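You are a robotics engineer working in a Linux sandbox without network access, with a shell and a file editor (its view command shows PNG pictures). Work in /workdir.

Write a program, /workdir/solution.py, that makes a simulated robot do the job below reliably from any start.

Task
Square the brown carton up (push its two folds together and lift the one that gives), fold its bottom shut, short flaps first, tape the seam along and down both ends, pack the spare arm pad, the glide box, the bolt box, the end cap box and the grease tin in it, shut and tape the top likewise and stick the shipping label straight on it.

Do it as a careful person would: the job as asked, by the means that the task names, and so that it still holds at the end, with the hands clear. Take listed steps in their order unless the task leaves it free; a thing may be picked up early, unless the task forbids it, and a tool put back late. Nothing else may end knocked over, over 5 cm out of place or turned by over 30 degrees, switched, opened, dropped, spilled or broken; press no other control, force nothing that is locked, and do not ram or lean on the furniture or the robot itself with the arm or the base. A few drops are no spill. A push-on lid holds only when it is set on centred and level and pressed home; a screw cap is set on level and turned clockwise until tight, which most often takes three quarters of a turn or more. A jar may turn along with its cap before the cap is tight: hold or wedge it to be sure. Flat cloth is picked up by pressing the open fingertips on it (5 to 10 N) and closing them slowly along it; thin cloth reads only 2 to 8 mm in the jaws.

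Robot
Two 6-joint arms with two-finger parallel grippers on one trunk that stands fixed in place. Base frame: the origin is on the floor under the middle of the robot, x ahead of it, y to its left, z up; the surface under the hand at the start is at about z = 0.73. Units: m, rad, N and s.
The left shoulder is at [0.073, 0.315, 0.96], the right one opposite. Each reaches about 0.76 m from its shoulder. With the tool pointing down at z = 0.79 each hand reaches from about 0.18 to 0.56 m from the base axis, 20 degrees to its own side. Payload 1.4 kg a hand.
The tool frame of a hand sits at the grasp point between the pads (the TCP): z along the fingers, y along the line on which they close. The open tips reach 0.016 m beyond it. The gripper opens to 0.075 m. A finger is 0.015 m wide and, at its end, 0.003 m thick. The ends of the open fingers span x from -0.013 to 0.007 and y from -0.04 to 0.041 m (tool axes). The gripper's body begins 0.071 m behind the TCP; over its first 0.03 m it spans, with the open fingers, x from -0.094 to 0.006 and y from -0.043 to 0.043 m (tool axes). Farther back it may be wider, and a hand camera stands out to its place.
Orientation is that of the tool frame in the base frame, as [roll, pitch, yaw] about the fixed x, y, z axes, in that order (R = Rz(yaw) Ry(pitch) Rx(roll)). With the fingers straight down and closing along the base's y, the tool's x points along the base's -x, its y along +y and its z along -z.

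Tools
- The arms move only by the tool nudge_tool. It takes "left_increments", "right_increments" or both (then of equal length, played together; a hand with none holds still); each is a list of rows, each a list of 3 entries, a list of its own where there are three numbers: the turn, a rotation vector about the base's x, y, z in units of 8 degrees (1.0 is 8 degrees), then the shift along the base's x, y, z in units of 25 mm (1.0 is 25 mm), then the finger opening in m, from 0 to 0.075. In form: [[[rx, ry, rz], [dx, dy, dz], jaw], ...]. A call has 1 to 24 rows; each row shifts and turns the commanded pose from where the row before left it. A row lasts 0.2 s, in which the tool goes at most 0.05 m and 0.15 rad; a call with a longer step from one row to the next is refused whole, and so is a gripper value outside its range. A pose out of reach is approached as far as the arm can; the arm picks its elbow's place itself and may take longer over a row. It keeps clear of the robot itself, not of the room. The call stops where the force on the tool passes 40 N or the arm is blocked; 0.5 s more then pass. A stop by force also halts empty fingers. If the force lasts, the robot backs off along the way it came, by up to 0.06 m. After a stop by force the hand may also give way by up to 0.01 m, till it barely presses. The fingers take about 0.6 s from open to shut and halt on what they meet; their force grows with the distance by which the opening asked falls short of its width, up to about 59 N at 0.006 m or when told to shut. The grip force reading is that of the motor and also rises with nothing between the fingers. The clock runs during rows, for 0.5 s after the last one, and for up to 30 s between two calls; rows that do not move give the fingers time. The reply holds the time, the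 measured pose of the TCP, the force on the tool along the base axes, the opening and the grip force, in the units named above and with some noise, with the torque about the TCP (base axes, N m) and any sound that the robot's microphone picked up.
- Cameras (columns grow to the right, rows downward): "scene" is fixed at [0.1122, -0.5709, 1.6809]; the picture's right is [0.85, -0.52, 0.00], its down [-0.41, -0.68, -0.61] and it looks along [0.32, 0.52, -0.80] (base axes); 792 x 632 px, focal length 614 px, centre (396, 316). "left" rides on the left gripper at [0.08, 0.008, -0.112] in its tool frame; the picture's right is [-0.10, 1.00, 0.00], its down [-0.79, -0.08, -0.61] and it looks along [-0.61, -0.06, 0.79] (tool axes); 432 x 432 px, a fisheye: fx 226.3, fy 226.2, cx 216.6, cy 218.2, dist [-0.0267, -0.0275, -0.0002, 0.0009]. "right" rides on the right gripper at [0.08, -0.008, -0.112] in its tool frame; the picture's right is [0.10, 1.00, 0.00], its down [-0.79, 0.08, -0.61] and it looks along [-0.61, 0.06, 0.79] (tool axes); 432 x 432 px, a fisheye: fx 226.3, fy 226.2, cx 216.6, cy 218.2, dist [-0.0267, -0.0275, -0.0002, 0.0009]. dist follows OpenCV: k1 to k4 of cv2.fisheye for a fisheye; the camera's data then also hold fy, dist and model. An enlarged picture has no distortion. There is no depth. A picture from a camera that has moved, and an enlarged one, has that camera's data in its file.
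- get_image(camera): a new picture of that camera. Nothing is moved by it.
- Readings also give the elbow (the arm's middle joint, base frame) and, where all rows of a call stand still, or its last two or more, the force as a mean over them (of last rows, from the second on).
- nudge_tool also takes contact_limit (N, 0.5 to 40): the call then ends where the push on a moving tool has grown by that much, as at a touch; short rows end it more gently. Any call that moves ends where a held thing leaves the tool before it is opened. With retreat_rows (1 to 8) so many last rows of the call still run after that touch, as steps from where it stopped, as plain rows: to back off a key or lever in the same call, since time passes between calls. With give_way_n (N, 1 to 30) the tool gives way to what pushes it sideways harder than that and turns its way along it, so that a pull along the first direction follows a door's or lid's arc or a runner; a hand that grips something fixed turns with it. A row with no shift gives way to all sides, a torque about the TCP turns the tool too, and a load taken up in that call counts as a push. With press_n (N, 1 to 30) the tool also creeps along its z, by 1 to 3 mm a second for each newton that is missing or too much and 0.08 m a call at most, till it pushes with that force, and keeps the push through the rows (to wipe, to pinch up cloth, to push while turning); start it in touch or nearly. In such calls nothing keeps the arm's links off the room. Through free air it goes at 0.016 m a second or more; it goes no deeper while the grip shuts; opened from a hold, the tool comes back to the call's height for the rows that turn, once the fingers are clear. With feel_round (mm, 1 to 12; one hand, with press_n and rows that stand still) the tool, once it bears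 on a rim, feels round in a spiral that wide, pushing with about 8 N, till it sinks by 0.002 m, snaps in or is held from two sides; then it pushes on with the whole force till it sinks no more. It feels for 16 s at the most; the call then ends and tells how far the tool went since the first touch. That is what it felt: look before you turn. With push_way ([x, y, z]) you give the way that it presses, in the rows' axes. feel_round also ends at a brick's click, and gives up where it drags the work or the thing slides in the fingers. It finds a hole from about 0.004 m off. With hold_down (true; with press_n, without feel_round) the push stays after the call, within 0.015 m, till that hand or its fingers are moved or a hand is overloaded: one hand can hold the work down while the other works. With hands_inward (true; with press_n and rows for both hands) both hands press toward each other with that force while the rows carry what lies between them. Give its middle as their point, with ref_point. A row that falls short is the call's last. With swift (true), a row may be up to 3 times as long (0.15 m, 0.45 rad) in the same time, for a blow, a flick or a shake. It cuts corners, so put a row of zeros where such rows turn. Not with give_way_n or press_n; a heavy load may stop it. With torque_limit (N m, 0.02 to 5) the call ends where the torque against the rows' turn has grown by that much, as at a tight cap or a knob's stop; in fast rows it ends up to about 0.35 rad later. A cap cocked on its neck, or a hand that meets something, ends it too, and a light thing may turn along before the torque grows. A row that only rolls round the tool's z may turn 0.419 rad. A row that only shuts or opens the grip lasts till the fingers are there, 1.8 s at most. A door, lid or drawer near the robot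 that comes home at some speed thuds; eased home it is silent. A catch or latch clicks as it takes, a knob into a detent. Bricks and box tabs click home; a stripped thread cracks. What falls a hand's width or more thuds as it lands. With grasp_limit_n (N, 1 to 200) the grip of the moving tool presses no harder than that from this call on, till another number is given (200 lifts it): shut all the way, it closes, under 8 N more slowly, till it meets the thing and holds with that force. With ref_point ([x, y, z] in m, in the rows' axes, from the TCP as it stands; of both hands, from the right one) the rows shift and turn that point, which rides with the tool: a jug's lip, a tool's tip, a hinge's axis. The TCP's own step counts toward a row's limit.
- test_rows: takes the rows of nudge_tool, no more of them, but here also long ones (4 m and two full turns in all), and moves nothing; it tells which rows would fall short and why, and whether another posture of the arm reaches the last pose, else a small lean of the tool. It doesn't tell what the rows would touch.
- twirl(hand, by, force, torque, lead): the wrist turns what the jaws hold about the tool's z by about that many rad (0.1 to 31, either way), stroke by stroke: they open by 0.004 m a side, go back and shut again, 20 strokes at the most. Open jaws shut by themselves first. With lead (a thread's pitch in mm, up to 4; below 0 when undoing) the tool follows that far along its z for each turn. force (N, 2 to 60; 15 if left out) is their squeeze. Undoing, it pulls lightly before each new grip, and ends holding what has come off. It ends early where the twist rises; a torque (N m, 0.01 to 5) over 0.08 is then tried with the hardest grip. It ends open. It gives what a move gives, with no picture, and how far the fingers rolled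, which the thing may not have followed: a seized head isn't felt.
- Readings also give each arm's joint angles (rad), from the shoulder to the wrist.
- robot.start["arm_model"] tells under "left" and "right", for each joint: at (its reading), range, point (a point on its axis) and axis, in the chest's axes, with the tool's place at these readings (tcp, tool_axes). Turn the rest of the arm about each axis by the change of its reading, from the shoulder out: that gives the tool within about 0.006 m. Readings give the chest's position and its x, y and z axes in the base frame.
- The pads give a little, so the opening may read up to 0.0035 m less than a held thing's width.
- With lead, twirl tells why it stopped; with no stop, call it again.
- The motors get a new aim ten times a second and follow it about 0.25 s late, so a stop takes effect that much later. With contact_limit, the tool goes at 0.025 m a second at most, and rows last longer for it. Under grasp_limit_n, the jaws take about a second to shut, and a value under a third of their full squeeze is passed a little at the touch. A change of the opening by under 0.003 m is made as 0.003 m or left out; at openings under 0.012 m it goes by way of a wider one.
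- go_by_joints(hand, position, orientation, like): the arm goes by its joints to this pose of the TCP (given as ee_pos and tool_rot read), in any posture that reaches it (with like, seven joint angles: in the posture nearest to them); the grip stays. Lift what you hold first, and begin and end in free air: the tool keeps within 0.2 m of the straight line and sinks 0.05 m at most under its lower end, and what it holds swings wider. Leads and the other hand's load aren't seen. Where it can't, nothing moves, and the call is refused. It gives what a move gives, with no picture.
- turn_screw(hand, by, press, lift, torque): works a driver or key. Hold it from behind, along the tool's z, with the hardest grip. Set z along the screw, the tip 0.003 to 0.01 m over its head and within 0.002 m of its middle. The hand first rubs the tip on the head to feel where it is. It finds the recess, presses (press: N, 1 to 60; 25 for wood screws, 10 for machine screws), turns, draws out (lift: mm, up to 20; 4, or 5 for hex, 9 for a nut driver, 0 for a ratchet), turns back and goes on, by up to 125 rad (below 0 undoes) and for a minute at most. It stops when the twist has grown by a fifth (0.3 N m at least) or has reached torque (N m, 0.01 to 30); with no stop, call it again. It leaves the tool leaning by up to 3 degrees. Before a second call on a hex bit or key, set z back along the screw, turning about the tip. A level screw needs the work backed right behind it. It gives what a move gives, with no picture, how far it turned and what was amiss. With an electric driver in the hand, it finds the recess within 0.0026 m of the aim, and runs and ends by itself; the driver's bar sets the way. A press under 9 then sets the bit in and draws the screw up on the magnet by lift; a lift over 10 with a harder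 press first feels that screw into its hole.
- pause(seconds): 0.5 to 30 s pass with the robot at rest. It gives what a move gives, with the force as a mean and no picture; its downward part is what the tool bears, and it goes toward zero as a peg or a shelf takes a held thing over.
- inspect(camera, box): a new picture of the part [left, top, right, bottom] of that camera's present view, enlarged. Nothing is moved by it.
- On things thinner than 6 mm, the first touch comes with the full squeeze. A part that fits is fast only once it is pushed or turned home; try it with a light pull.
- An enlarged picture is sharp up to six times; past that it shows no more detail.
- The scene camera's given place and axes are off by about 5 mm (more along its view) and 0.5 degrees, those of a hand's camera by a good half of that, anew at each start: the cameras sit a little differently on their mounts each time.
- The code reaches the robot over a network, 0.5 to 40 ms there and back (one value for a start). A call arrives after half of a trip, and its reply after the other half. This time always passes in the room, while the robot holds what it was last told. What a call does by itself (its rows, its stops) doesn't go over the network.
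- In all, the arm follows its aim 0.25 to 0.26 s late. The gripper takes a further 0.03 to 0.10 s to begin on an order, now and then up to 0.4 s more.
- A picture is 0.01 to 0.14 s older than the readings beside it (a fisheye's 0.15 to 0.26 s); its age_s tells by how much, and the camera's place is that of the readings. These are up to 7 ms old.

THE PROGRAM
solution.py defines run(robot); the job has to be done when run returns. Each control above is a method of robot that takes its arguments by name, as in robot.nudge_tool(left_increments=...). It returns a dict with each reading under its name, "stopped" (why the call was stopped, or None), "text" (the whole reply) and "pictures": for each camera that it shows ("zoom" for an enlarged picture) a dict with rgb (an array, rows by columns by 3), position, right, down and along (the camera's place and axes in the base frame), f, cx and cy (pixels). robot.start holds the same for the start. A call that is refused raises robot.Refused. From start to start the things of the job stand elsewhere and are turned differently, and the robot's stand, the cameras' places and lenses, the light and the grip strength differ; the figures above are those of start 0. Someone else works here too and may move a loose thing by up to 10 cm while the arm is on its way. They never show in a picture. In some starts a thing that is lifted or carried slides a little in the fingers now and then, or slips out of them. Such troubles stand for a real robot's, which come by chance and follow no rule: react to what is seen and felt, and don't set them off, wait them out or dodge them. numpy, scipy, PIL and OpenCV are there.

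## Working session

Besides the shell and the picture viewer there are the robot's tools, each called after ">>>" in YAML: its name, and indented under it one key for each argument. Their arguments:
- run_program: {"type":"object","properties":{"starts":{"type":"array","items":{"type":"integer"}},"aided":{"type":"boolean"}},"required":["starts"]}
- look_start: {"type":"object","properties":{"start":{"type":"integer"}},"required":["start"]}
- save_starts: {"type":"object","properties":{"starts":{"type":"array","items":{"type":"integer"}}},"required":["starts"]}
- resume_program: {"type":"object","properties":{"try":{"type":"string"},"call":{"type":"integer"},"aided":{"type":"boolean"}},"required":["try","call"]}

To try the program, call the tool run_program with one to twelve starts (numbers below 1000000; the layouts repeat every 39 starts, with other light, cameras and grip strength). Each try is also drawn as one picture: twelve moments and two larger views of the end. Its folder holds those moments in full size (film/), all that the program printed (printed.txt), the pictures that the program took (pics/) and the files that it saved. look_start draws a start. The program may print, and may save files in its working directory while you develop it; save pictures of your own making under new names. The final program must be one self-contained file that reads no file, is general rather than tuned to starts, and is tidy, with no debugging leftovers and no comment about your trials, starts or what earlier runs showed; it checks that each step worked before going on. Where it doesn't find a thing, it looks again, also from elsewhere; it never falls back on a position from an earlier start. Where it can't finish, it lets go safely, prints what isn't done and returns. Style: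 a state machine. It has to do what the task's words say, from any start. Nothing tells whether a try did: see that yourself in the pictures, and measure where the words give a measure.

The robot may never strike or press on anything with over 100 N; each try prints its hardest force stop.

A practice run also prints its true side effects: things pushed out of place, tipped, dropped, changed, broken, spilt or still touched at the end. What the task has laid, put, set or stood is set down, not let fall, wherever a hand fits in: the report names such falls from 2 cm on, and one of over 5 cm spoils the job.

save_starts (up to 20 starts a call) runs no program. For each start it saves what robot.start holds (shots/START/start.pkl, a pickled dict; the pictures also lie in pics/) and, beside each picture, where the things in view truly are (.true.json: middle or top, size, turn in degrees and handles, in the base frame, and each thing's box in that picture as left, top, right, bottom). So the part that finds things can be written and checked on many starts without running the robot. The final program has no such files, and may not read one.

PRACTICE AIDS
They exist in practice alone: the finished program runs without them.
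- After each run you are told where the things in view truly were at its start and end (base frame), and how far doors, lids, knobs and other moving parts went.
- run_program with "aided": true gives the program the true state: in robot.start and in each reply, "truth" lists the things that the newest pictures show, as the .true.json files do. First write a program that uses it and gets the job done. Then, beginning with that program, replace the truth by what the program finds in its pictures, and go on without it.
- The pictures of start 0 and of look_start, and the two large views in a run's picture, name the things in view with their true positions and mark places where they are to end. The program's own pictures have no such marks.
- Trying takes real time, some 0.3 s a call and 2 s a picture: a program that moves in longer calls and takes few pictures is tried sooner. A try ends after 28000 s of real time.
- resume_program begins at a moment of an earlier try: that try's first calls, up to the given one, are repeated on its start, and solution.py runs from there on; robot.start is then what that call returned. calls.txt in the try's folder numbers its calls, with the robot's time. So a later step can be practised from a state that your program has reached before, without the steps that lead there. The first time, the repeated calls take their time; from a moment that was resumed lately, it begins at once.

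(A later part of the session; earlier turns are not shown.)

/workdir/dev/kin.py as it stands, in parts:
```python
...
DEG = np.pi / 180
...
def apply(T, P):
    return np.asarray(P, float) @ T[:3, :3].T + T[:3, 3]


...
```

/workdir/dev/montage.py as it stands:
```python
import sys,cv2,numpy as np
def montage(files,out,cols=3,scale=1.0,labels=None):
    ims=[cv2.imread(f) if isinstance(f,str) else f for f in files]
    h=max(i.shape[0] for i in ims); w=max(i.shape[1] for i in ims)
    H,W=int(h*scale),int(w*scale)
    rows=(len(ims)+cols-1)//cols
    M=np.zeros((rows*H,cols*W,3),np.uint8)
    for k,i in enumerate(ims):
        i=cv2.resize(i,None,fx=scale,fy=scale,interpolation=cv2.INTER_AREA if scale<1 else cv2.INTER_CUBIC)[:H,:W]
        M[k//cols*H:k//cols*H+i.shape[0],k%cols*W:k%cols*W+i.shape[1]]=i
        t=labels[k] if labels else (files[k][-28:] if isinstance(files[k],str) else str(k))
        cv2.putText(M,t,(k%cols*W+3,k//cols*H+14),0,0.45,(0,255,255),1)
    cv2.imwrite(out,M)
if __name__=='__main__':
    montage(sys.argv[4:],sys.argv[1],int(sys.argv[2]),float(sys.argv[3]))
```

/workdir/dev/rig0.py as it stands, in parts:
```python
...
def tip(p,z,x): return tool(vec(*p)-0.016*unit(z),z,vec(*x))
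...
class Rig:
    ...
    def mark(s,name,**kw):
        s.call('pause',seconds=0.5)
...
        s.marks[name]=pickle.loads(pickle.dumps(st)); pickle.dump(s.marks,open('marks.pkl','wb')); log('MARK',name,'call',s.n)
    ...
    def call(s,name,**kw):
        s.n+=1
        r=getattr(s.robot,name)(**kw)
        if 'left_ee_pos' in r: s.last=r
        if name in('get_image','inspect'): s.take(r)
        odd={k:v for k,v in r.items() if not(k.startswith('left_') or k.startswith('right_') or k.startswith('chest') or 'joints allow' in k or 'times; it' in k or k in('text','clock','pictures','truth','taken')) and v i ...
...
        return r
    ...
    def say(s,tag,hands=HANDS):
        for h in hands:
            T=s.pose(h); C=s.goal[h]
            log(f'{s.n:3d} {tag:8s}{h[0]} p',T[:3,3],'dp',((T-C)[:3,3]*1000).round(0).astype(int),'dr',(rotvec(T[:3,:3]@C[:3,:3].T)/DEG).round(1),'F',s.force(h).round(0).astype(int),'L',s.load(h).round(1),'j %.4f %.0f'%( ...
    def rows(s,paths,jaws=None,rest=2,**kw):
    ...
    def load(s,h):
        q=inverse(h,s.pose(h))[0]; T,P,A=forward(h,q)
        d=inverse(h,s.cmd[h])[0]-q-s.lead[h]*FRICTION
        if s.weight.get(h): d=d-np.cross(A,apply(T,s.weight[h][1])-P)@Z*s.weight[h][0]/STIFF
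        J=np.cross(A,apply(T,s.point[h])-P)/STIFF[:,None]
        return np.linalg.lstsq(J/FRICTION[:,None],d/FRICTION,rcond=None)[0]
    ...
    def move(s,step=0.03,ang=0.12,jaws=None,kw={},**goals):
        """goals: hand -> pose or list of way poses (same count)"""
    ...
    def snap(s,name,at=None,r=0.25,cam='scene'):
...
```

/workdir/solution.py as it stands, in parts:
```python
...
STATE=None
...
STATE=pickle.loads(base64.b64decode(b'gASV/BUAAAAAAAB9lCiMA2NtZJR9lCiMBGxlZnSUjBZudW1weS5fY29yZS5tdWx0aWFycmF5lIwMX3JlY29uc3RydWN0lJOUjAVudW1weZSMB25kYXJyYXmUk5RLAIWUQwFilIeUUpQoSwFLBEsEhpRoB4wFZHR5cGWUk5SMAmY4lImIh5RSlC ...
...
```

```bash
cd /workdir; cat dev/kin.py; cat dev/rig0.py; cat dev/mk.py; cat dev/v; cat dev/gun.py; cat dev/ov.py
```

```text
import numpy as np
import cv2
from scipy.spatial.transform import Rotation

HANDS = ('left', 'right')
X, Y, Z = np.eye(3)
DEG = np.pi / 180
SHOULDER = {'left': np.array([0.06, 0.3, 0.96]), 'right': np.array([0.06, -0.3, 0.96])}
SHOULDER_OUT, UPPER_ARM, FOREARM, FOREARM_BEND = 0.02, 0.264, 0.2522, 0.2402
WRIST_LINK, HAND_LENGTH, FINGER_OFFSET = 0.074, 0.1662, 0.044
JOINT_LOW = np.array([-2.5, -1.536, 0.035, -1.536, -1.536, -2.059])
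JOINT_HIGH = np.array([2.5, 2.059, 3.054, 1.536, 1.536, 2.059])


def vec(*a):
    return np.array(a, float)


def unit(v):
    return np.asarray(v, float) / np.linalg.norm(v)


def rot(v):
    return cv2.Rodrigues(np.asarray(v, float))[0]


def rotvec(R):
    return Rotation.from_matrix(R).as_rotvec()


def frame(R, p):
    T = np.eye(4)
    T[:3, :3], T[:3, 3] = R, p
    return T


def shift(*v):
    return frame(np.eye(3), vec(*v).ravel())


def turn(v, about=(0, 0, 0)):
    R = rot(v)
    return frame(R, np.asarray(about) - R @ about)


def inv(T):
    return frame(T[:3, :3].T, -T[:3, :3].T @ T[:3, 3])


def apply(T, P):
    return np.asarray(P, float) @ T[:3, :3].T + T[:3, 3]


def tool(p, z, x):
    """Tool frame at p with the fingers along z and the camera side toward x."""
    z = unit(z)
    x = unit(x - np.dot(x, z) * z)
    return frame(np.column_stack([x, np.cross(z, x), z]), p)


def blend(A, B, s):
    return frame(rot(s * rotvec(B[:3, :3] @ A[:3, :3].T)) @ A[:3, :3], A[:3, 3] + s * (B[:3, 3] - A[:3, 3]))


def forward(hand, q):
    """Tool frame, and a point and an axis for each joint."""
    e, n = vec(np.cos(q[0]), np.sin(q[0]), 0), vec(-np.sin(q[0]), np.cos(q[0]), 0)
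    way = lambda a: np.sin(a) * e + np.cos(a) * Z
    shoulder = SHOULDER[hand] + SHOULDER_OUT * e
    elbow = shoulder + UPPER_ARM * way(q[1])
    wrist = elbow + FOREARM * way(q[1] + q[2] - FOREARM_BEND)
    d, m = way(q[1] + q[2] + q[3]), way(q[1] + q[2] + q[3] + np.pi / 2)
    knuckle = wrist + WRIST_LINK * d
    z = np.cos(q[4]) * d + np.sin(q[4]) * n
    y = np.cos(q[4]) * n - np.sin(q[4]) * d
    x, y = np.cos(q[5]) * m + np.sin(q[5]) * y, np.cos(q[5]) * y - np.sin(q[5]) * m
    T = frame(np.column_stack([x, y, z]), knuckle + HAND_LENGTH * z + FINGER_OFFSET * x)
    return T, np.array([SHOULDER[hand], shoulder, elbow, wrist, knuckle, knuckle]), np.array([Z, n, n, n, -m, z])


def inverse(hand, T):
    """Joint angles for a tool frame, and their margin to the nearest limit (below 0: out of reach)."""
    x, z = T[:3, 0], T[:3, 2]
    k = T[:3, 3] - HAND_LENGTH * z - FINGER_OFFSET * x - SHOULDER[hand]
    pan = np.arctan2(k[1], k[0])
    e, n = vec(np.cos(pan), np.sin(pan), 0), vec(-np.sin(pan), np.cos(pan), 0)
    side = np.arcsin(np.clip(z @ n, -1, 1))
    pitch = (np.arctan2(z @ e, z[2]) + 1.0) % (2 * np.pi) - 1.0
    d, m = np.sin(pitch) * e + np.cos(pitch) * Z, np.cos(pitch) * e - np.sin(pitch) * Z
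    roll = np.arctan2(x @ (np.cos(side) * n - np.sin(side) * d), x @ m)
    r, h = k @ e - SHOULDER_OUT - WRIST_LINK * np.sin(pitch), k[2] - WRIST_LINK * np.cos(pitch)
    c = (r * r + h * h - UPPER_ARM ** 2 - FOREARM ** 2) / (2 * UPPER_ARM * FOREARM)
    bend = np.arccos(np.clip(c, -1, 1))
    lift = np.arctan2(r, h) - np.arctan2(FOREARM * np.sin(bend), UPPER_ARM + FOREARM * np.cos(bend))
    q = vec(pan, lift, bend + FOREARM_BEND, pitch - lift - bend - FOREARM_BEND, side, roll)
    return q, min((q - JOINT_LOW).min(), (JOINT_HIGH - q).min(), 2.5 * (0.985 - c))


def jacobian(hand, q):
    T, points, axes = forward(hand, q)
    return np.vstack([np.cross(axes, T[:3, 3] - points).T, axes.T])


def read_pose(reply, hand):
    return frame(Rotation.from_euler('xyz', reply[hand + '_tool_rot']).as_matrix(), reply[hand + '_ee_pos'])
import pickle, time
np.set_printoptions(precision=3,suppress=True,linewidth=170)
LOG=open('log.txt','w')
def log(*a):
    print(*a,file=LOG); LOG.flush()

def project(cam,P):
    P=np.atleast_2d(P)-cam['position']
    x,y,z=P@cam['right'],P@cam['down'],P@cam['along']
    if cam.get('model')=='fisheye':
        r=np.hypot(x,y)+1e-12; t=np.arctan2(r,z); k=cam['dist']
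        d=t*(1+k[0]*t**2+k[1]*t**4+k[2]*t**6+k[3]*t**8)
        return np.column_stack([cam['cx']+cam['f']*d*x/r,cam['cy']+cam['fy']*d*y/r])
    return np.column_stack([cam['cx']+cam['f']*x/z,cam['cy']+cam['f']*y/z])

def tip(p,z,x): return tool(vec(*p)-0.016*unit(z),z,vec(*x))
WATCH=['brown carton','brown carton inside']
STIFF=vec(80,80,80,10,10,10)
FRICTION=vec(0.006,0.021,0.0165,0.017,0.02,0.014)
class Rig:
    def __init__(s,robot,state=None):
        s.robot=robot; s.last=robot.start; s.n=0; s.T={}; s.hist=[]; s.k=0; s.marks={}
        if state: s.__dict__.update(state)
        else:
            s.cmd={h:read_pose(s.last,h) for h in HANDS}
            s.jaw={h:0.075 for h in HANDS}; s.goal=dict(s.cmd); s.push={h:np.zeros(3) for h in HANDS}; s.pushed=dict(s.push); s.weight={}; s.point={h:vec(0,0,0.014) for h in HANDS}; s.lead={h:np.zeros(6) for h in HANDS}; s.bias={h:np.zeros(6) for h in HANDS}
            s.scene={k:v for k,v in robot.start['pictures']['scene'].items() if k!='rgb'}
            s.size=robot.start['pictures']['scene']['rgb'].shape[:2]
            s.take(robot.start)
    def mark(s,name,**kw):
        s.call('pause',seconds=0.5)
        st=dict(cmd={h:s.cmd[h].copy() for h in HANDS},jaw=dict(s.jaw),goal=s.goal,push=s.push,pushed=s.pushed,weight=s.weight,point=s.point,lead=s.lead,bias=s.bias,scene=s.scene,size=s.size,T=dict(s.T),n=s.n,**kw)
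        s.marks[name]=pickle.loads(pickle.dumps(st)); pickle.dump(s.marks,open('marks.pkl','wb')); log('MARK',name,'call',s.n)
    def take(s,r):
        for t in r.get('truth') or []: s.T[t['name']]=dict(t,at=s.n)
    def call(s,name,**kw):
        s.n+=1
        r=getattr(s.robot,name)(**kw)
        if 'left_ee_pos' in r: s.last=r
        if name in('get_image','inspect'): s.take(r)
        odd={k:v for k,v in r.items() if not(k.startswith('left_') or k.startswith('right_') or k.startswith('chest') or 'joints allow' in k or 'times; it' in k or k in('text','clock','pictures','truth','taken')) and v is not None}
        if odd: log('   !',s.n,name,str(odd)[:200])
        return r
    def pose(s,h): return read_pose(s.last,h)
    def force(s,h): return np.array(s.last.get(h+'_mean force',s.last[h+'_contact_force']))
    def say(s,tag,hands=HANDS):
        for h in hands:
            T=s.pose(h); C=s.goal[h]
            log(f'{s.n:3d} {tag:8s}{h[0]} p',T[:3,3],'dp',((T-C)[:3,3]*1000).round(0).astype(int),'dr',(rotvec(T[:3,:3]@C[:3,:3].T)/DEG).round(1),'F',s.force(h).round(0).astype(int),'L',s.load(h).round(1),'j %.4f %.0f'%(s.last[h+'_opening'],s.last[h+'_finger_force']))
    def rows(s,paths,jaws=None,rest=2,**kw):
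        paths={h:list(p)+[p[-1]]*rest for h,p in paths.items()}
        n=max(len(p) for p in paths.values()); plan={h:[] for h in paths}; warned=0
        q={h:inverse(h,s.goal[h])[0] for h in paths}; prev={h:s.cmd[h] for h in paths}; lead={h:s.lead[h].copy() for h in paths}
        for k in range(n):
            nxt={}
            for h,p in paths.items():
                T=p[min(k,len(p)-1)]; qn,m=inverse(h,T)
                if m<0 and not warned: warned=1; log('   unreachable',h,k,qn)
                lead[h]=np.clip(lead[h]+(qn-q[h])/0.004,-1,1); q[h]=qn
                j=(jaws or {}).get(h,s.jaw[h]); j=j[min(k,len(j)-1)] if np.ndim(j) else j
                nxt[h]=forward(h,np.clip(qn+lead[h]*FRICTION+s.bias[h]+s.offset(h,qn,(k+1)/max(1,min(n-rest,4))),JOINT_LOW+0.004,JOINT_HIGH-0.004))[0],j,T,lead[h].copy()
            m=max(1,*[int(np.ceil(max(np.linalg.norm((nxt[h][0]-prev[h])[:3,3])/0.049,np.linalg.norm(rotvec(nxt[h][0][:3,:3]@prev[h][:3,:3].T))/0.148))) for h in paths])
            for h in paths:
                plan[h]+=[(blend(prev[h],nxt[h][0],(i+1)/m),)+nxt[h][1:] for i in range(m)]; prev[h]=nxt[h][0]
        for h in paths: s.pushed[h]=s.push[h].copy()
        n=len(plan[h]); size=int(np.ceil(n/np.ceil(n/24)))
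        for i in range(0,n,size):
            args={}
            for h,p in plan.items():
                rows=[]
                for T,j,goal,ld in p[i:i+size]:
                    rows.append([(rotvec(T[:3,:3]@s.cmd[h][:3,:3].T)/(8*DEG)).tolist(),((T-s.cmd[h])[:3,3]/0.025).tolist(),float(j)])
                    s.cmd[h],s.jaw[h],s.goal[h],s.lead[h]=T,j,goal,ld
                args[h+'_increments']=rows
            r=s.call('nudge_tool',**args,**kw)
            s.hist.append((dict(s.cmd),{k:v for k,v in r.items() if k not in('text','truth')})); pickle.dump(s.hist,open('hist.pkl','wb'))
            if r['stopped']:
                for h in paths: s.cmd[h]=s.goal[h]=s.pose(h); s.lead[h]=np.zeros(6); s.bias[h]=np.zeros(6)
                break
        return r
    def offset(s,h,q,u=1):
        T,P,A=forward(h,q); F=s.pushed[h]+min(u,1)*(s.push[h]-s.pushed[h])
        tau=np.cross(A,apply(T,s.point[h])-P)@F
        if s.weight.get(h): tau=tau+np.cross(A,apply(T,s.weight[h][1])-P)@Z*s.weight[h][0]
        return tau/STIFF
    def load(s,h):
        q=inverse(h,s.pose(h))[0]; T,P,A=forward(h,q)
        d=inverse(h,s.cmd[h])[0]-q-s.lead[h]*FRICTION
        if s.weight.get(h): d=d-np.cross(A,apply(T,s.weight[h][1])-P)@Z*s.weight[h][0]/STIFF
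        J=np.cross(A,apply(T,s.point[h])-P)/STIFF[:,None]
        return np.linalg.lstsq(J/FRICTION[:,None],d/FRICTION,rcond=None)[0]
    def settle(s,*hands,tol=0.004,n=2):
        for _ in range(n):
            todo={}
            for h in hands:
                e=inverse(h,s.goal[h])[0]-inverse(h,s.pose(h))[0]; off=np.abs(e)>tol
                if off.any():
                    same=off&(np.sign(e)*s.lead[h]>0.5)
                    s.bias[h]=s.bias[h]+np.where(off,np.where(same,1,0.7)*e,0)
                    s.lead[h]=np.where(off,np.sign(e),s.lead[h]); todo[h]=[s.goal[h]]
            if not todo: return
            s.rows(todo)
    def move(s,step=0.03,ang=0.12,jaws=None,kw={},**goals):
        """goals: hand -> pose or list of way poses (same count)"""
        goals={h:(g if isinstance(g,list) else [g]) for h,g in goals.items()}
        paths={h:[] for h in goals}; prev={h:s.goal[h] for h in goals}
        for k in range(max(len(g) for g in goals.values())):
            nxt={h:g[min(k,len(g)-1)] for h,g in goals.items()}
            n=max(1,*[int(np.ceil(max(np.linalg.norm((nxt[h]-prev[h])[:3,3])/step,np.linalg.norm(rotvec(nxt[h][:3,:3]@prev[h][:3,:3].T))/ang)-1e-6)) for h in goals])
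            for h in goals: paths[h]+=[blend(prev[h],nxt[h],(i+1)/n) for i in range(n)]
            prev=nxt
        return s.rows(paths,jaws,**kw)
    def swing(s,jaws=None,**goals):
        """joint-space move"""
        qs={h:[inverse(h,s.goal[h])[0]]+[inverse(h,t)[0] for t in (g if isinstance(g,list) else [g])] for h,g in goals.items()}
        W={h:[forward(h,a+(b-a)*u)[0] for a,b in zip(q,q[1:]) for u in np.linspace(0,1,201)[1:]] for h,q in qs.items()}
        paths={}
        for h,w in W.items():
            p=[]; prev=s.goal[h]
            for a,b in zip(w,w[1:]):
                if np.linalg.norm((b-prev)[:3,3])>0.04 or np.linalg.norm(rotvec(b[:3,:3]@prev[:3,:3].T))>0.14: p.append(a); prev=a
            paths[h]=p+[w[-1]]
        return s.rows(paths,jaws)
    def grip(s,n=2,kw={},**jaws):
        return s.rows({h:[s.goal[h]]*n for h in jaws},jaws,**kw)
    def snap(s,name,at=None,r=0.25,cam='scene'):
        if cam!='scene' or at is None:
            rep=s.call('get_image',camera=cam); p=rep['pictures'][cam]
        else:
            c=project(s.scene,at)[0]; h=s.scene['f']*r/((at-s.scene['position'])@s.scene['along']); H,W=s.size
            w=min(h*W/H,W/2); h=min(h,H/2); x=np.clip(c[0],w,W-w); y=np.clip(c[1],h,H-h)
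            rep=s.call('inspect',camera='scene',box=[int(x-w),int(y-h),int(x+w),int(y+h)]); p=rep['pictures']['zoom']
        s.k+=1; f=f's{s.k:02d}_{name}'
        cv2.imwrite(f+'.png',p['rgb'][:,:,::-1])
        pickle.dump(dict(cam={k:v for k,v in p.items() if k!='rgb'},truth=rep.get('truth'),last={k:v for k,v in s.last.items() if k not in('pictures','truth')},cmd=dict(s.cmd)),open(f+'.pkl','wb'))
        if rep.get('truth'):
            log('    snap',f,' '.join('%s=%.0f'%(''.join(w[0] for w in t['name'].split()[2:]),t['now']) for t in sorted(rep['truth'],key=lambda t:t['name']) if 'now' in t),*['%s %s %d %s'%(t['name'][-3:],t.get('centre',t.get('top')),t['yaw'],t.get('tilt','')) for t in rep['truth'] if t['name'] in WATCH])
        return p
"""mk.py exp.py [run mark]: build solution.py for an experiment"""
import sys,pickle,base64,os
d=os.path.dirname(os.path.abspath(__file__))
src=open(d+'/kin.py').read()+'\n'+open(d+'/rig0.py').read()+'\nSTATE=None\n'
if len(sys.argv)>2:
    import glob
    run=glob.glob(d+'/../runs/%s*'%sys.argv[2])[0]
    st=pickle.load(open(run+'/marks.pkl','rb'))[sys.argv[3]]
    src+='import base64\nSTATE=pickle.loads(base64.b64decode(%r))\n'%base64.b64encode(pickle.dumps(st))
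    print('resume',os.path.basename(run),'call',st['n'])
src+=open(sys.argv[1]).read()
compile(src,'solution.py','exec')
open(d+'/../solution.py','w').write(src)
#!/bin/bash
# v cols scale [glob] : montage of last run's snaps + log
R=$(ls -d /workdir/runs/* | tail -1); [ -n "$RUN" ] && R=$(ls -d /workdir/runs/$RUN*| head -1)
cd $R; echo $R; [ -z "$Q" ] && cat log.txt | cut -c1-260
python3 /workdir/dev/montage.py /workdir/view/m.png ${1:-3} ${2:-0.5} $(eval ls ${3:-s*.png})
ROLLER=vec(0.1415,-0.0505,0)
def gun_pose(p,nose,alpha):
    """gun frame with the roller's centre at p, nose heading `nose` (angle), pitched down by alpha"""
    R=rot(Z*nose)@rot(Y*alpha*DEG)@rot(X*np.pi/2)
    return frame(R,vec(*p)-R@ROLLER)
from kin import *
import pickle,sys,glob,json,os
from montage import montage
np.set_printoptions(precision=3,suppress=True,linewidth=170)
src=open(os.path.dirname(os.path.abspath(__file__))+'/rig0.py').read()
exec(src[src.index('def project'):src.index('class Rig')])
def load(run,name):
    f=glob.glob('/workdir/runs/%s*/%s*.pkl'%(run,name))[0]
    d=pickle.load(open(f,'rb')); d['bgr']=cv2.imread(f[:-4]+'.png'); d['cam']['rgb']=d['bgr'][:,:,::-1]; return d
def poly(im,cam,P,col=(0,255,0),k=1,closed=True):
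    P=np.array(P,float); Q=np.vstack([P,P[:1]]) if closed else P
    S=np.vstack([np.linspace(a,b,12) for a,b in zip(Q,Q[1:])])
    if ((S-cam['position'])@cam['along']).min()<0.005: return
    uv=(project(cam,S)+0.5)*k-0.5
    cv2.polylines(im,[np.round(uv*16).astype(np.int32)],False,col,1,cv2.LINE_AA,4)
def rect(c,size,yaw,z):
    R=rot(Z*yaw*DEG); return [vec(c[0],c[1],z)+R@[a*size[0]/2,b*size[1]/2,0] for a,b in((1,1),(1,-1),(-1,-1),(-1,1))]
def loadpic(path):
    c=json.load(open(path[:-4]+'.json')); c={k:(np.array(v) if isinstance(v,list) else v) for k,v in c.items()}; c['rgb']=cv2.imread(path)[:,:,::-1]; return c
def rectify(cam,T,xr,yr,res,grid=0.02):
    xs=np.arange(xr[0],xr[1],res); ys=np.arange(yr[1],yr[0],-res)
    G=np.stack([*np.meshgrid(xs,ys),np.zeros((len(ys),len(xs)))],-1)
    uv=project(cam,apply(T,G.reshape(-1,3))).reshape(len(ys),len(xs),2).astype(np.float32)
    im=cv2.remap(np.ascontiguousarray(cam['rgb'][:,:,::-1]),uv[...,0],uv[...,1],cv2.INTER_CUBIC); o=im.copy()
    if grid:
        for x in np.arange(np.ceil(xr[0]/grid)*grid,xr[1],grid):
            u=int(round((x-xr[0])/res)); cv2.line(o,(u,0),(u,len(ys)),(0,255,0)); cv2.putText(im,'%d'%round(x*1000),(u+1,len(ys)-4),0,0.35,(0,255,255))
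        for y in np.arange(np.ceil(yr[0]/grid)*grid,yr[1],grid):
            v=int(round((yr[1]-y)/res)); cv2.line(o,(0,v),(len(xs),v),(0,255,0)); cv2.putText(im,'%d'%round(y*1000),(1,v-1),0,0.35,(0,255,255))
    return cv2.addWeighted(im,0.75,o,0.25,0)
```

```bash
cd /workdir; cat dev/e1.py; echo ------; cat dev/e4.py; echo -----; cat dev/e3.py; ls runs; python3 -c "
import json
for t in json.load(open('shots/4/pics/000_scene.true.json')): print(t)
" 2>&1 | cut -c1-330
```

```text
def run(robot):
    g=Rig(robot,STATE); C=g.C
    mid=apply(C,[0,-0.06,0.08])
    def Q(y,z,side,tilt,fw=15,x=0):
        return C@tip([x,y,z],[np.tan(fw*DEG),-side*np.tan(tilt*DEG),-1],[-1,0,0])
    def arc(th,dy=0,r=0.15): 
        return Q(dy-0.12-r*np.cos(th*DEG),0.002+r*np.sin(th*DEG),-1,45)
    def sweep(a,b,dy=0): g.rows(dict(right=[arc(u,dy) for u in np.linspace(a,b,int(abs(a-b)/5)+1)]))
    g.call('pause',seconds=25); g.snap('held',mid,0.25)
    sweep(90,15); g.snap('free',mid,0.25)
    sweep(15,90); g.snap('up',mid,0.25)
    g.push['left']=0*Z
    g.move(left=Q(0.128,0.004,1,30),right=arc(90))
    g.move(left=Q(0.048,0.004,1,55),right=arc(90,-0.08),step=0.01); g.say('shift'); g.snap('shift',mid,0.25)
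    g.push['left']=-5*Z;  g.move(left=Q(0.048,0.0,1,55))
    for th in (105,120,135):
        sweep(90,th,-0.08); g.say('over'); g.snap('over',mid,0.25)
        sweep(th,30,-0.08); g.snap('free',mid,0.25); sweep(30,90,-0.08)
------
ROLLER=vec(0.1415,-0.0505,0)
def gun_pose(p,nose,alpha):
    """gun frame with the roller's centre at p, nose heading `nose` (angle), pitched down by alpha"""
    R=rot(Z*nose)@rot(Y*alpha*DEG)@rot(X*np.pi/2)
    return frame(R,vec(*p)-R@ROLLER)
WATCH[:]=['brown carton']
def run(robot):
    g=Rig(robot,STATE); G,H=g.G,g.H
    g.weight['right']=(4.3,apply(inv(H),[0.01,0,0])); g.point['right']=apply(inv(H),ROLLER); g.bias['right']*=0
    R=['right']
    def at(x,z,al,y=-0.13): return gun_pose([x,y,z],0,al)@H
    def look(n): 
        g.say(n,R); Gm=g.pose('right')@inv(H); log('      roller',apply(Gm,ROLLER)); g.snap(n,vec(0.47,-0.13,0.77),0.11)
    for al,f,y in ((60,14,-0.13),(20,10,-0.15),(100,10,-0.11),(130,8,-0.13)):
        x=0.52 if al<110 else 0.44
        g.push['right']=0*Z
        g.swing(right=at(x,0.80,al,y)); g.move(right=at(x,0.77,al,y))
        g.push['right']=-f*Z
        g.move(right=at(x,0.756,al,y),step=0.005); g.say('on',R); g.call('pause',seconds=1)
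        g.move(right=at(x-0.07,0.756,al,y),step=0.005); look('draw%d'%al)
        g.push['right']=0*Z
        g.move(right=at(x-0.09,0.80,al,y),step=0.008); look('lift')
-----
def run(robot):
    g=Rig(robot,STATE)
    g.swing(left=tool([0.25,0.55,0.98],-Z,-X))
    for name,ax,jaw in (('side',1,0.0),('front',0,0.075),('front',0,0.0)):
        p=vec(0.42,-0.1,0.95); v=unit(p-g.scene['position']); best=None
        a=unit(np.cross(v,Z)); b=np.cross(v,a)
        for th in np.arange(0,360,5)*DEG:
            z=a*np.cos(th)+b*np.sin(th)
            for sg in (1,-1):
                T=tool(p,z,sg*v if ax==0 else sg*np.cross(v,z)); m=inverse('right',T)[1]
                if z[2]<0.3 and (best is None or m>best[0]): best=m,T
        log(best[0])
        g.swing(right=best[1],jaws=dict(right=jaw)); g.say('a',['right']); g.settle('right'); g.say('b',['right'])
        g.snap(name,apply(best[1],[-0.01,0,-0.09]),0.14)
    # what the command is after a stop
    T=tool([0.4,-0.2,0.8],-Z,-X); g.swing(right=T@shift(0,0,-0.1)); g.move(right=T); g.say('above',['right'])
    g.move(right=T@shift(0,0,0.1),kw=dict(contact_limit=6)); g.say('stop',['right'])
    g.grip(right=0); g.say('still',['right'])
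    g.move(right=T); g.say('back',['right'])
    r=g.call('go_by_joints',hand='right',position=list(T[:3,3]),orientation=list(Rotation.from_matrix(T[:3,:3]).as_euler('xyz')));g.cmd['right']=T; g.lead['right']*=0; g.say('gbj',['right'])
    g.move(right=T@shift(0,0,-0.05)); g.say('up',['right'])
    g.move(right=T); g.say('back',['right'])
    for d in (0.04,0.05,0.06,0.07,0.08):
        g.move(right=T@shift(0,0,d),step=0.01); g.say('press',['right'])
    g.move(right=T); g.say('back',['right'])
002_start1
003_start1
004_start5
005_start5
006_start5
007_start4
008_start4
009_start1
010_start1
011_start1
012_start4
time_s
things
```

View /workdir/start0/pics/000_scene.png

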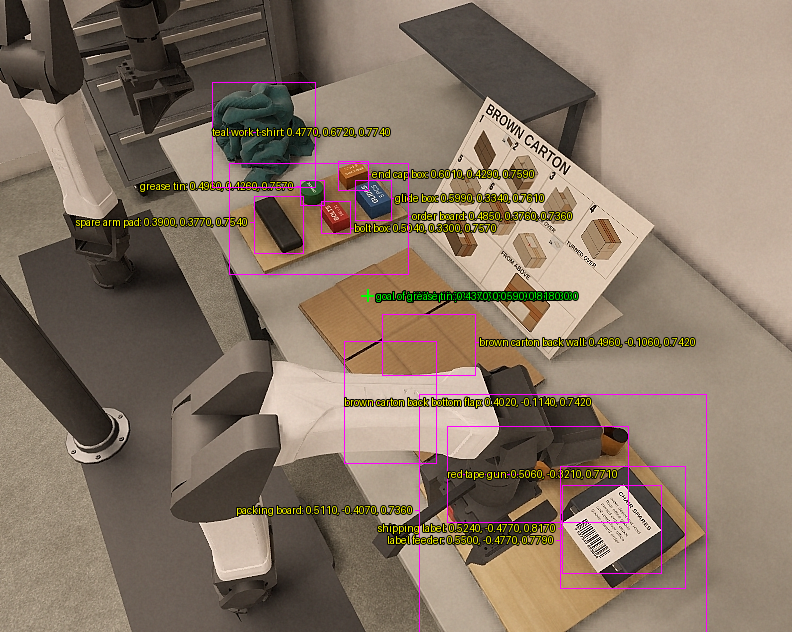

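```bash
cd /workdir; python3 -c "
import json
d=json.load(open('shots/4/pics/000_scene.true.json'))
print(type(d), d.keys() if isinstance(d,dict) else '')
for t in (d['things'] if isinstance(d,dict) and 'things' in d else d): print(t if not isinstance(d,dict) else (t,))
" 2>&1 | cut -c1-330; cat runs/008_start4/log.txt | cut -c1-220; ls runs/008_start4; cat runs/008_start4/printed.txt | cut -c1-400 | head -60
```

```text
<class 'dict'> dict_keys(['time_s', 'things'])
({'name': 'spare arm pad', 'centre': [0.591, 0.296, 0.754], 'size': [0.16, 0.05, 0.024], 'yaw': -94.0, 'tilt': 0, 'foot_top_z': [0.742, 0.766], 'box': [411, 139, 452, 196]},)
({'name': 'brown carton inside', 'top': [0.408, 0.04, 0.818], 'size': [0.228, 0.158], 'yaw': -106.0},)
({'name': 'glide box', 'centre': [0.384, 0.35, 0.761], 'size': [0.075, 0.05, 0.038], 'yaw': -94.0, 'tilt': 0, 'foot_top_z': [0.742, 0.78]},)
({'name': 'bolt box', 'centre': [0.479, 0.349, 0.757], 'size': [0.06, 0.04, 0.03], 'yaw': -94.0, 'tilt': 0, 'foot_top_z': [0.742, 0.772], 'box': [363, 146, 387, 177]},)
({'name': 'end cap box', 'centre': [0.377, 0.256, 0.759], 'size': [0.055, 0.04, 0.034], 'yaw': -4.0, 'tilt': 0, 'foot_top_z': [0.742, 0.776]},)
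({'name': 'grease tin', 'centre': [0.483, 0.253, 0.757], 'size': [0.052, 0.052, 0.03], 'yaw': -94.0, 'tilt': 0, 'foot_top_z': [0.742, 0.772], 'box': [378, 177, 403, 204]},)
({'name': 'shipping label', 'centre': [0.543, -0.512, 0.817], 'size': [0.076, 0.114, 0.0], 'yaw': -85.0, 'tilt': 0, 'foot_top_z': [0.816, 0.818], 'box': [556, 479, 657, 564]},)
({'name': 'brown carton back bottom flap', 'centre': [0.314, -0.11, 0.742], 'handles': [[0.269, -0.137, 0.742]], 'moves': 'turns', 'axis': [-0.28, -0.96, 0.0], 'pivot': [0.355, -0.122, 0.742], 'now': 0.0, 'shut_open': [90.0, 0.0], 'box': [340, 302, 392, 420]},)
({'name': 'brown carton right bottom flap', 'centre': [0.308, -0.145, 0.735], 'handles': [[0.282, -0.109, 0.734]], 'moves': 'turns', 'axis': [0.28, 0.96, -0.03], 'pivot': [0.349, -0.157, 0.735], 'now': -0.0, 'shut_open': [90.0, 0.0], 'box': [343, 417, 391, 421]},)
({'name': 'brown carton front bottom flap', 'centre': [0.361, 0.053, 0.732], 'handles': [[0.339, 0.101, 0.732]], 'moves': 'turns', 'axis': [0.28, 0.96, 0.0], 'pivot': [0.403, 0.041, 0.732], 'now': 0.0, 'shut_open': [90.0, 0.0], 'box': [341, 239, 387, 304]},)
({'name': 'brown carton left bottom flap', 'centre': [0.375, 0.086, 0.739], 'handles': [[0.334, 0.07, 0.74]], 'moves': 'turns', 'axis': [-0.28, -0.96, 0.03], 'pivot': [0.416, 0.074, 0.739], 'now': 0.0, 'shut_open': [90.0, 0.0], 'box': [343, 236, 389, 302]},)
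({'name': 'brown carton back wall', 'centre': [0.404, -0.136, 0.742], 'moves': 'turns', 'axis': [-0.96, 0.28, 0.0], 'pivot': [0.37, -0.251, 0.74], 'now': 178.0, 'shut_open': [90.0, 0.0], 'box': [386, 298, 454, 419]},)
({'name': 'brown carton right wall', 'centre': [0.394, -0.17, 0.735], 'moves': 'turns', 'axis': [-0.96, 0.28, 0.0], 'pivot': [0.418, -0.088, 0.733], 'now': 2.0, 'shut_open': [90.0, 0.0], 'box': [394, 417, 450, 420]},)
({'name': 'order board', 'centre': [0.496, 0.302, 0.736], 'size': [0.2, 0.34, 0.012], 'yaw': -94.0, 'tilt': 0, 'foot_top_z': [0.73, 0.742], 'box': [346, 137, 478, 221]},)
({'name': 'brown carton left wall', 'centre': [0.461, 0.061, 0.739], 'moves': 'turns', 'axis': [-0.96, 0.28, 0.0], 'pivot': [0.437, -0.021, 0.74], 'now': 2.0, 'shut_open': [90.0, 0.0], 'box': [385, 233, 439, 300]},)
({'name': 'brown carton back top flap', 'centre': [0.494, -0.162, 0.742], 'handles': [[0.527, -0.172, 0.742]], 'moves': 'turns', 'axis': [0.28, 0.96, 0.0], 'pivot': [0.452, -0.15, 0.742], 'now': 0.0, 'shut_open': [90.0, 0.0], 'box': [441, 298, 504, 414]},)
  2 down    l p [0.471 0.16  0.743] dp [-14   1   0] dr [ 0.8  3.  -0.2] F [-1  1  9] L [ 1.7 -0.1 -4.5] j 0.0000 42
  2 down    r p [ 0.355 -0.269  0.745] dp [-7  1 -1] dr [0.5 0.8 0.2] F [ 1 -2  3] L [ 0.5  0.4 -1.5] j 0.0000 43
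  3 pushed  l p [0.471 0.16  0.743] dp [-14   1   0] dr [ 0.6  3.  -0.1] F [-1  2 10] L [ 1.7 -0.2 -4.8] j 0.0000 42
  3 pushed  r p [ 0.369 -0.248  0.748] dp [0 0 1] dr [ 0.2 -0.3  0.5] F [-7 -8  5] L [ 2.4  7.5 -2.1] j 0.0000 42
    snap s01_pushed bw=178 fbf=0 lbf=0 ltf=0 lw=2 rbf=-0 rtf=-0 rw=2 ide [0.411, 0.046, 0.819] -106 
MARK a call 5
  6 arc9    l p [0.471 0.16  0.743] dp [-14   1   0] dr [ 0.6  3.  -0.1] F [-2  2 10] L [ 1.6 -0.2 -4.8] j 0.0000 42
  6 arc9    r p [ 0.37  -0.247  0.767] dp [ 1 -4 -4] dr [-1.7 -0.3  0. ] F [-3 -6 -4] L [0.3 6.1 5.1] j 0.0000 42
    snap s02_arc9 bw=178 fbf=0 lbf=0 ltf=0 lw=2 rbf=-0 rtf=-0 rw=2 ide [0.413, 0.05, 0.824] -105 
  8 arc30   l p [0.471 0.16  0.743] dp [-14   1  -1] dr [ 0.5  3.1 -0.1] F [-2  2 10] L [ 1.6 -0.3 -5. ] j 0.0000 42
  8 arc30   r p [ 0.374 -0.244  0.809] dp [ -2 -22 -12] dr [-6.3  0.5 -1.7] F [-2 -8 -4] L [0.4 6.8 3.4] j 0.0000 42
    snap s03_arc30 bw=176 fbf=0 lbf=0 ltf=0 lw=4 rbf=-0 rtf=-0 rw=4 ide [0.416, 0.058, 0.834] -105 
 10 arc60   l p [0.471 0.16  0.743] dp [-14   1  -1] dr [ 0.4  3.1 -0. ] F [-2  2 10] L [ 1.6 -0.4 -5.3] j 0.0000 42
 10 arc60   r p [ 0.409 -0.173  0.885] dp [16 -7 19] dr [ 1.1 -4.2 -1.1] F [-6 -8  8] L [ 2.2  7.  -8.3] j 0.0000 42
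    snap s04_arc60 bw=118 fbf=-0 lbf=-0 ltf=-0 lw=62 rbf=-0 rtf=-0 rw=62 ide [0.417, 0.042, 0.819] -103 
 12 arc90   l p [0.471 0.16  0.743] dp [-14   1  -1] dr [ 0.3  3.2 -0. ] F [-2  2 10] L [ 1.6 -0.5 -5.6] j 0.0000 42
 12 arc90   r p [ 0.425 -0.093  0.904] dp [13  4 19] dr [ 2.4 -3.6 -0.1] F [-6 -3  5] L [-0.2  1.1 -4.1] j 0.0000 42
    snap s05_arc90 bw=89 fbf=-0 lbf=-0 ltf=-0 lw=91 rbf=-0 rtf=-0 rw=91 ide [0.417, 0.041, 0.82] -103 
MARK b call 14
    snap s06_free bbf=-0 btf=-0 bw=152 fbf=-0 lbf=-0 ltf=-0 lw=28 rw=28 ide [0.417, 0.042, 0.819] -103 
    snap s07_free bbf=-0 btf=-0 bw=152 fbf=-0 lbf=-0 ltf=-0 lw=28 rw=28 ide [0.417, 0.042, 0.819] -103 
calls.txt
film
film.png
hist.pkl
log.txt
marks.pkl
pics
printed.txt
s01_pushed.pkl
s01_pushed.png
s02_arc9.pkl
s02_arc9.png
s03_arc30.pkl
s03_arc30.png
s04_arc60.pkl
s04_arc60.png
s05_arc90.pkl
s05_arc90.png
s06_free.pkl
s06_free.png
s07_free.pkl
s07_free.png
solution.py
```

```bash
cd /workdir; RUN=008 Q=1 dev/v 3 0.5
```

```text
/workdir/runs/008_start4
```

View /workdir/view/m.png

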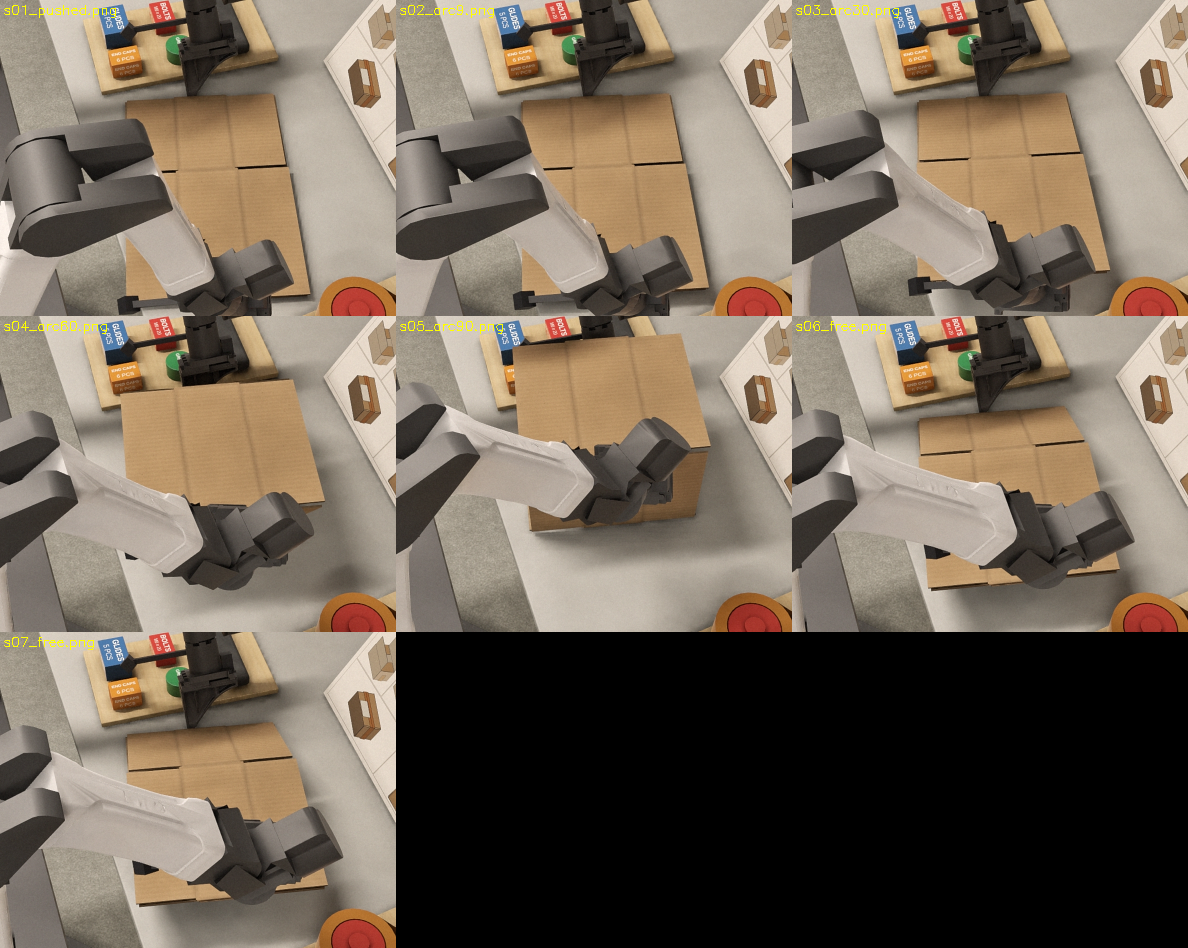

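```bash
cd /workdir; cat > dev/e5.py <<'E'
def run(robot):
    g=Rig(robot,STATE); C=g.C
    mid=apply(C,[0,0.0,0.08])
    def Q(y,z,side,tilt,fw=15,x=0):
        return C@tip([x,y,z],[np.tan(fw*DEG),-side*np.tan(tilt*DEG),-1],[-1,0,0])
    def top(th,dz=0,y0=0.03): return Q(y0-0.167*np.cos(th*DEG),0.006+0.165*np.sin(th*DEG)+dz,1,25)
    def sweep(a,b): g.rows(dict(left=[top(u) for u in np.linspace(a,b,int(abs(a-b)/4)+2)]))
    g.push['left']=0*Z
    g.move(left=[Q(0.16,0.04,1,30),Q(0.16,0.2,1,30),top(90,0.02)])
    g.snap('a',mid,0.25)
    g.push['left']=-4*Z; g.move(left=top(90),step=0.005); g.say('press')
    g.push['right']=0*Z
    g.move(right=[Q(-0.17,0.17,-1,45),Q(-0.25,0.22,-1,30)]); g.snap('held',mid,0.25)
    g.mark('c',C=C)
    for th in (110,125,140):
        sweep(90,th); g.say('over',['left']); g.snap('over',mid,0.25)
        sweep(th,90); g.say('back',['left']); g.snap('back',mid,0.25)
    g.push['left']=0*Z; g.move(left=top(90,0.04)); g.snap('free',mid,0.25)
    g.call('pause',seconds=10); g.snap('free',mid,0.25)
    g.mark('d',C=C)
E
python3 dev/mk.py dev/e5.py 008 b
```

```text
resume 008_start4 call 14
```

>>> resume_program:
  try: "008_start4"
  call: 14
  aided: true

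```text
start 4: the program ran to its end; ended at 57 s after 23 calls; force stops 0; side effects: none; picture: runs/013_start4/film.png
truly, at the start (base frame, m): spare arm pad middle [0.591, 0.296, 0.754], turned -94.0 degrees; brown carton inside top [0.408, 0.04, 0.818], turned -106.0 degrees; glide box middle [0.384, 0.35, 0.761], turned -94.0 degrees; bolt box middle [0.479, 0.349, 0.757], turned -94.0 degrees; end cap box middle [0.377, 0.256, 0.759], turned -4.0 degrees; grease tin middle [0.483, 0.253, 0.757], turned -94.0 degrees; shipping label middle [0.543, -0.512, 0.817], turned -85.0 degrees; brown carton back bottom flap middle [0.314, -0.11, 0.742], turned to 0.0 degrees (shut 90.0, open 0.0); brown carton right bottom flap middle [0.308, -0.145, 0.735], turned to -0.0 degrees (shut 90.0, open 0.0); brown carton front bottom flap middle [0.361, 0.053, 0.732], turned to 0.0 degrees (shut 90.0, open 0.0); brown carton left bottom flap middle [0.375, 0.086, 0.739], turned to 0.0 degrees (shut 90.0, open 0.0); brown carton back wall middle [0.404, -0.136, 0.742], turned to 178.0 degrees (shut 90.0, open 0.0); brown carton right wall middle [0.394, -0.17, 0.735], turned to 2.0 degrees (shut 90.0, open 0.0); order board middle [0.496, 0.302, 0.736], turned -94.0 degrees; brown carton left wall middle [0.461, 0.061, 0.739], turned to 2.0 degrees (shut 90.0, open 0.0); brown carton back top flap middle [0.494, -0.162, 0.742], turned to 0.0 degrees (shut 90.0, open 0.0)
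truly, at the end (base frame, m): brown carton middle [0.434, -0.088, 0.732], turned -100.0 degrees; spare arm pad middle [0.591, 0.296, 0.754], turned -94.0 degrees; glide box middle [0.384, 0.35, 0.761], turned -94.0 degrees; bolt box middle [0.479, 0.349, 0.757], turned -94.0 degrees; end cap box middle [0.377, 0.256, 0.759], turned -4.0 degrees; grease tin middle [0.483, 0.253, 0.757], turned -94.0 degrees; shipping label middle [0.543, -0.512, 0.817], turned -85.0 degrees; brown carton back wall middle [0.429, -0.119, 0.903], turned to 100.6 degrees (shut 90.0, open 0.0); brown carton left wall middle [0.453, 0.016, 0.818], turned to 79.4 degrees (shut 90.0, open 0.0); brown carton back bottom flap middle [0.336, -0.102, 0.903], turned to 0.0 degrees (shut 90.0, open 0.0); brown carton right wall middle [0.41, -0.223, 0.817], turned to 79.4 degrees (shut 90.0, open 0.0); brown carton left bottom flap middle [0.364, 0.032, 0.818], turned to -0.0 degrees (shut 90.0, open 0.0); brown carton right bottom flap middle [0.322, -0.208, 0.817], turned to -0.0 degrees (shut 90.0, open 0.0); brown carton left top flap middle [0.542, 0.001, 0.818], turned to -0.0 degrees (shut 90.0, open 0.0); brown carton back top flap middle [0.521, -0.135, 0.903], turned to -0.0 degrees (shut 90.0, open 0.0); brown carton right top flap middle [0.499, -0.239, 0.817], turned to -0.0 degrees (shut 90.0, open 0.0)
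truly, parts that move: brown carton back bottom flap turns from 90 (shut) to 0 (open) degrees: 0 at the start, 0 to 0 on the way, 0 at the end; brown carton right bottom flap turns from 90 (shut) to 0 (open) degrees: -0 at the start, -0 to -0 on the way, -0 at the end; brown carton front bottom flap turns from 90 (shut) to 0 (open) degrees: 0 at the start, 0 to 0 on the way, 0 at the end; brown carton left bottom flap turns from 90 (shut) to 0 (open) degrees: 0 at the start, 0 to 0 on the way, -0 at the end; brown carton back wall turns from 90 (shut) to 0 (open) degrees: 178 at the start, 49.5 to 178 on the way, 100.6 at the end; brown carton right wall turns from 90 (shut) to 0 (open) degrees: 2 at the start, 2 to 129.3 on the way, 79.4 at the end; brown carton left wall turns from 90 (shut) to 0 (open) degrees: 2 at the start, 2 to 130.5 on the way, 79.4 at the end; brown carton back top flap turns from 90 (shut) to 0 (open) degrees: 0 at the start, 0 to 0 on the way, -0 at the end
```

```bash
cd /workdir; dev/v 4 0.4
```

```text
/workdir/runs/013_start4
    snap s01_a bbf=-0 btf=-0 bw=89 lbf=-0 lw=91 rbf=-0 rtf=-0 rw=91 ton [0.46, 0.032, 0.732] -103 0 ide [0.417, 0.042, 0.818] -103 
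 17 press   l p [0.455 0.063 0.924] dp [-3 -1  9] dr [0.2 0.5 0.3] F [ 6  0 14] L [ 1.4 -0.5 -5.4] j 0.0000 42
 17 press   r p [ 0.425 -0.093  0.904] dp [13  5 19] dr [ 2.3 -3.6 -0.2] F [-5 -4  5] L [-0.5  0.4 -3.4] j 0.0000 42
    snap s02_held bbf=0 btf=-0 bw=91 lbf=-0 ltf=-0 lw=89 rbf=-0 rw=89 ton [0.46, 0.032, 0.732] -103 0 ide [0.417, 0.042, 0.818] -103 
MARK c call 20
 21 over    l p [0.467 0.116 0.913] dp [-7 -3  8] dr [-1.9  1.5  0. ] F [-1  0  8] L [ 1.2 -0.9 -8.1] j 0.0000 42
    snap s03_over bbf=0 btf=-0 bw=72 fbf=0 lbf=-0 ltf=-0 lw=108 rw=108 ton [0.46, 0.032, 0.732] -103 0 ide [0.417, 0.042, 0.818] -103 
 23 back    l p [0.454 0.059 0.925] dp [-4 -5 10] dr [-1.4  0.4 -0.5] F [2 0 6] L [ 1.1 -0.1 -6.4] j 0.0000 42
    snap s04_back bbf=0 btf=-0 bw=91 lbf=-0 ltf=-0 lw=89 rbf=-0 rw=89 ton [0.46, 0.032, 0.732] -103 0 ide [0.417, 0.042, 0.818] -103 
 25 over    l p [0.48  0.158 0.882] dp [-5  3 -4] dr [-0.   1.4  0. ] F [0 1 6] L [ 0.4 -0.8 -4.7] j 0.0000 42
    snap s05_over bbf=0 btf=-0 bw=50 fbf=0 lbf=-0 ltf=-0 lw=130 ton [0.46, 0.02, 0.732] -103 0 ide [0.417, 0.03, 0.818] -103 
 27 back    l p [0.454 0.073 0.898] dp [ -4   9 -17] dr [2.6 1.7 0.4] F [ 3  1 -1] L [-0.3 -0.4 -0.4] j 0.0000 42
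    snap s06_back bbf=0 btf=-0 bw=56 fbf=0 lbf=-0 ltf=-0 lw=124 rbf=-0 rw=124 ton [0.445, -0.046, 0.732] -100 0
 29 over    l p [0.487 0.192 0.845] dp [ -6   5 -11] dr [ 1.9  1.5 -0.1] F [ 0 -1  4] L [ 0.2 -0.1 -0.4] j 0.0000 42
    snap s07_over bbf=0 btf=-0 bw=51 lbf=-0 ltf=-0 lw=129 rw=129 ton [0.443, -0.027, 0.785] -104 26 ide [0.409, 0.021, 0.863] -104 
 31 back    l p [0.455 0.073 0.897] dp [ -3   9 -18] dr [2.9 1.7 0.5] F [ 4  0 -1] L [-0.3 -0.3  0. ] j 0.0000 43
    snap s08_back bbf=0 btf=-0 bw=56 lbf=-0 ltf=-0 lw=124 rbf=-0 rw=124 ton [0.434, -0.088, 0.732] -100 0 ide [0.39, -0.08, 0.819] -100 
    snap s09_free bbf=0 btf=-0 bw=97 lbf=-0 ltf=-0 lw=83 rbf=-0 rw=83 ton [0.434, -0.088, 0.732] -100 0 ide [0.39, -0.08, 0.818] -100 
    snap s10_free bbf=0 btf=-0 bw=101 lbf=-0 ltf=-0 lw=79 rbf=-0 rw=79 ton [0.434, -0.088, 0.732] -100 0 ide [0.39, -0.08, 0.818] -100 
MARK d call 37
```

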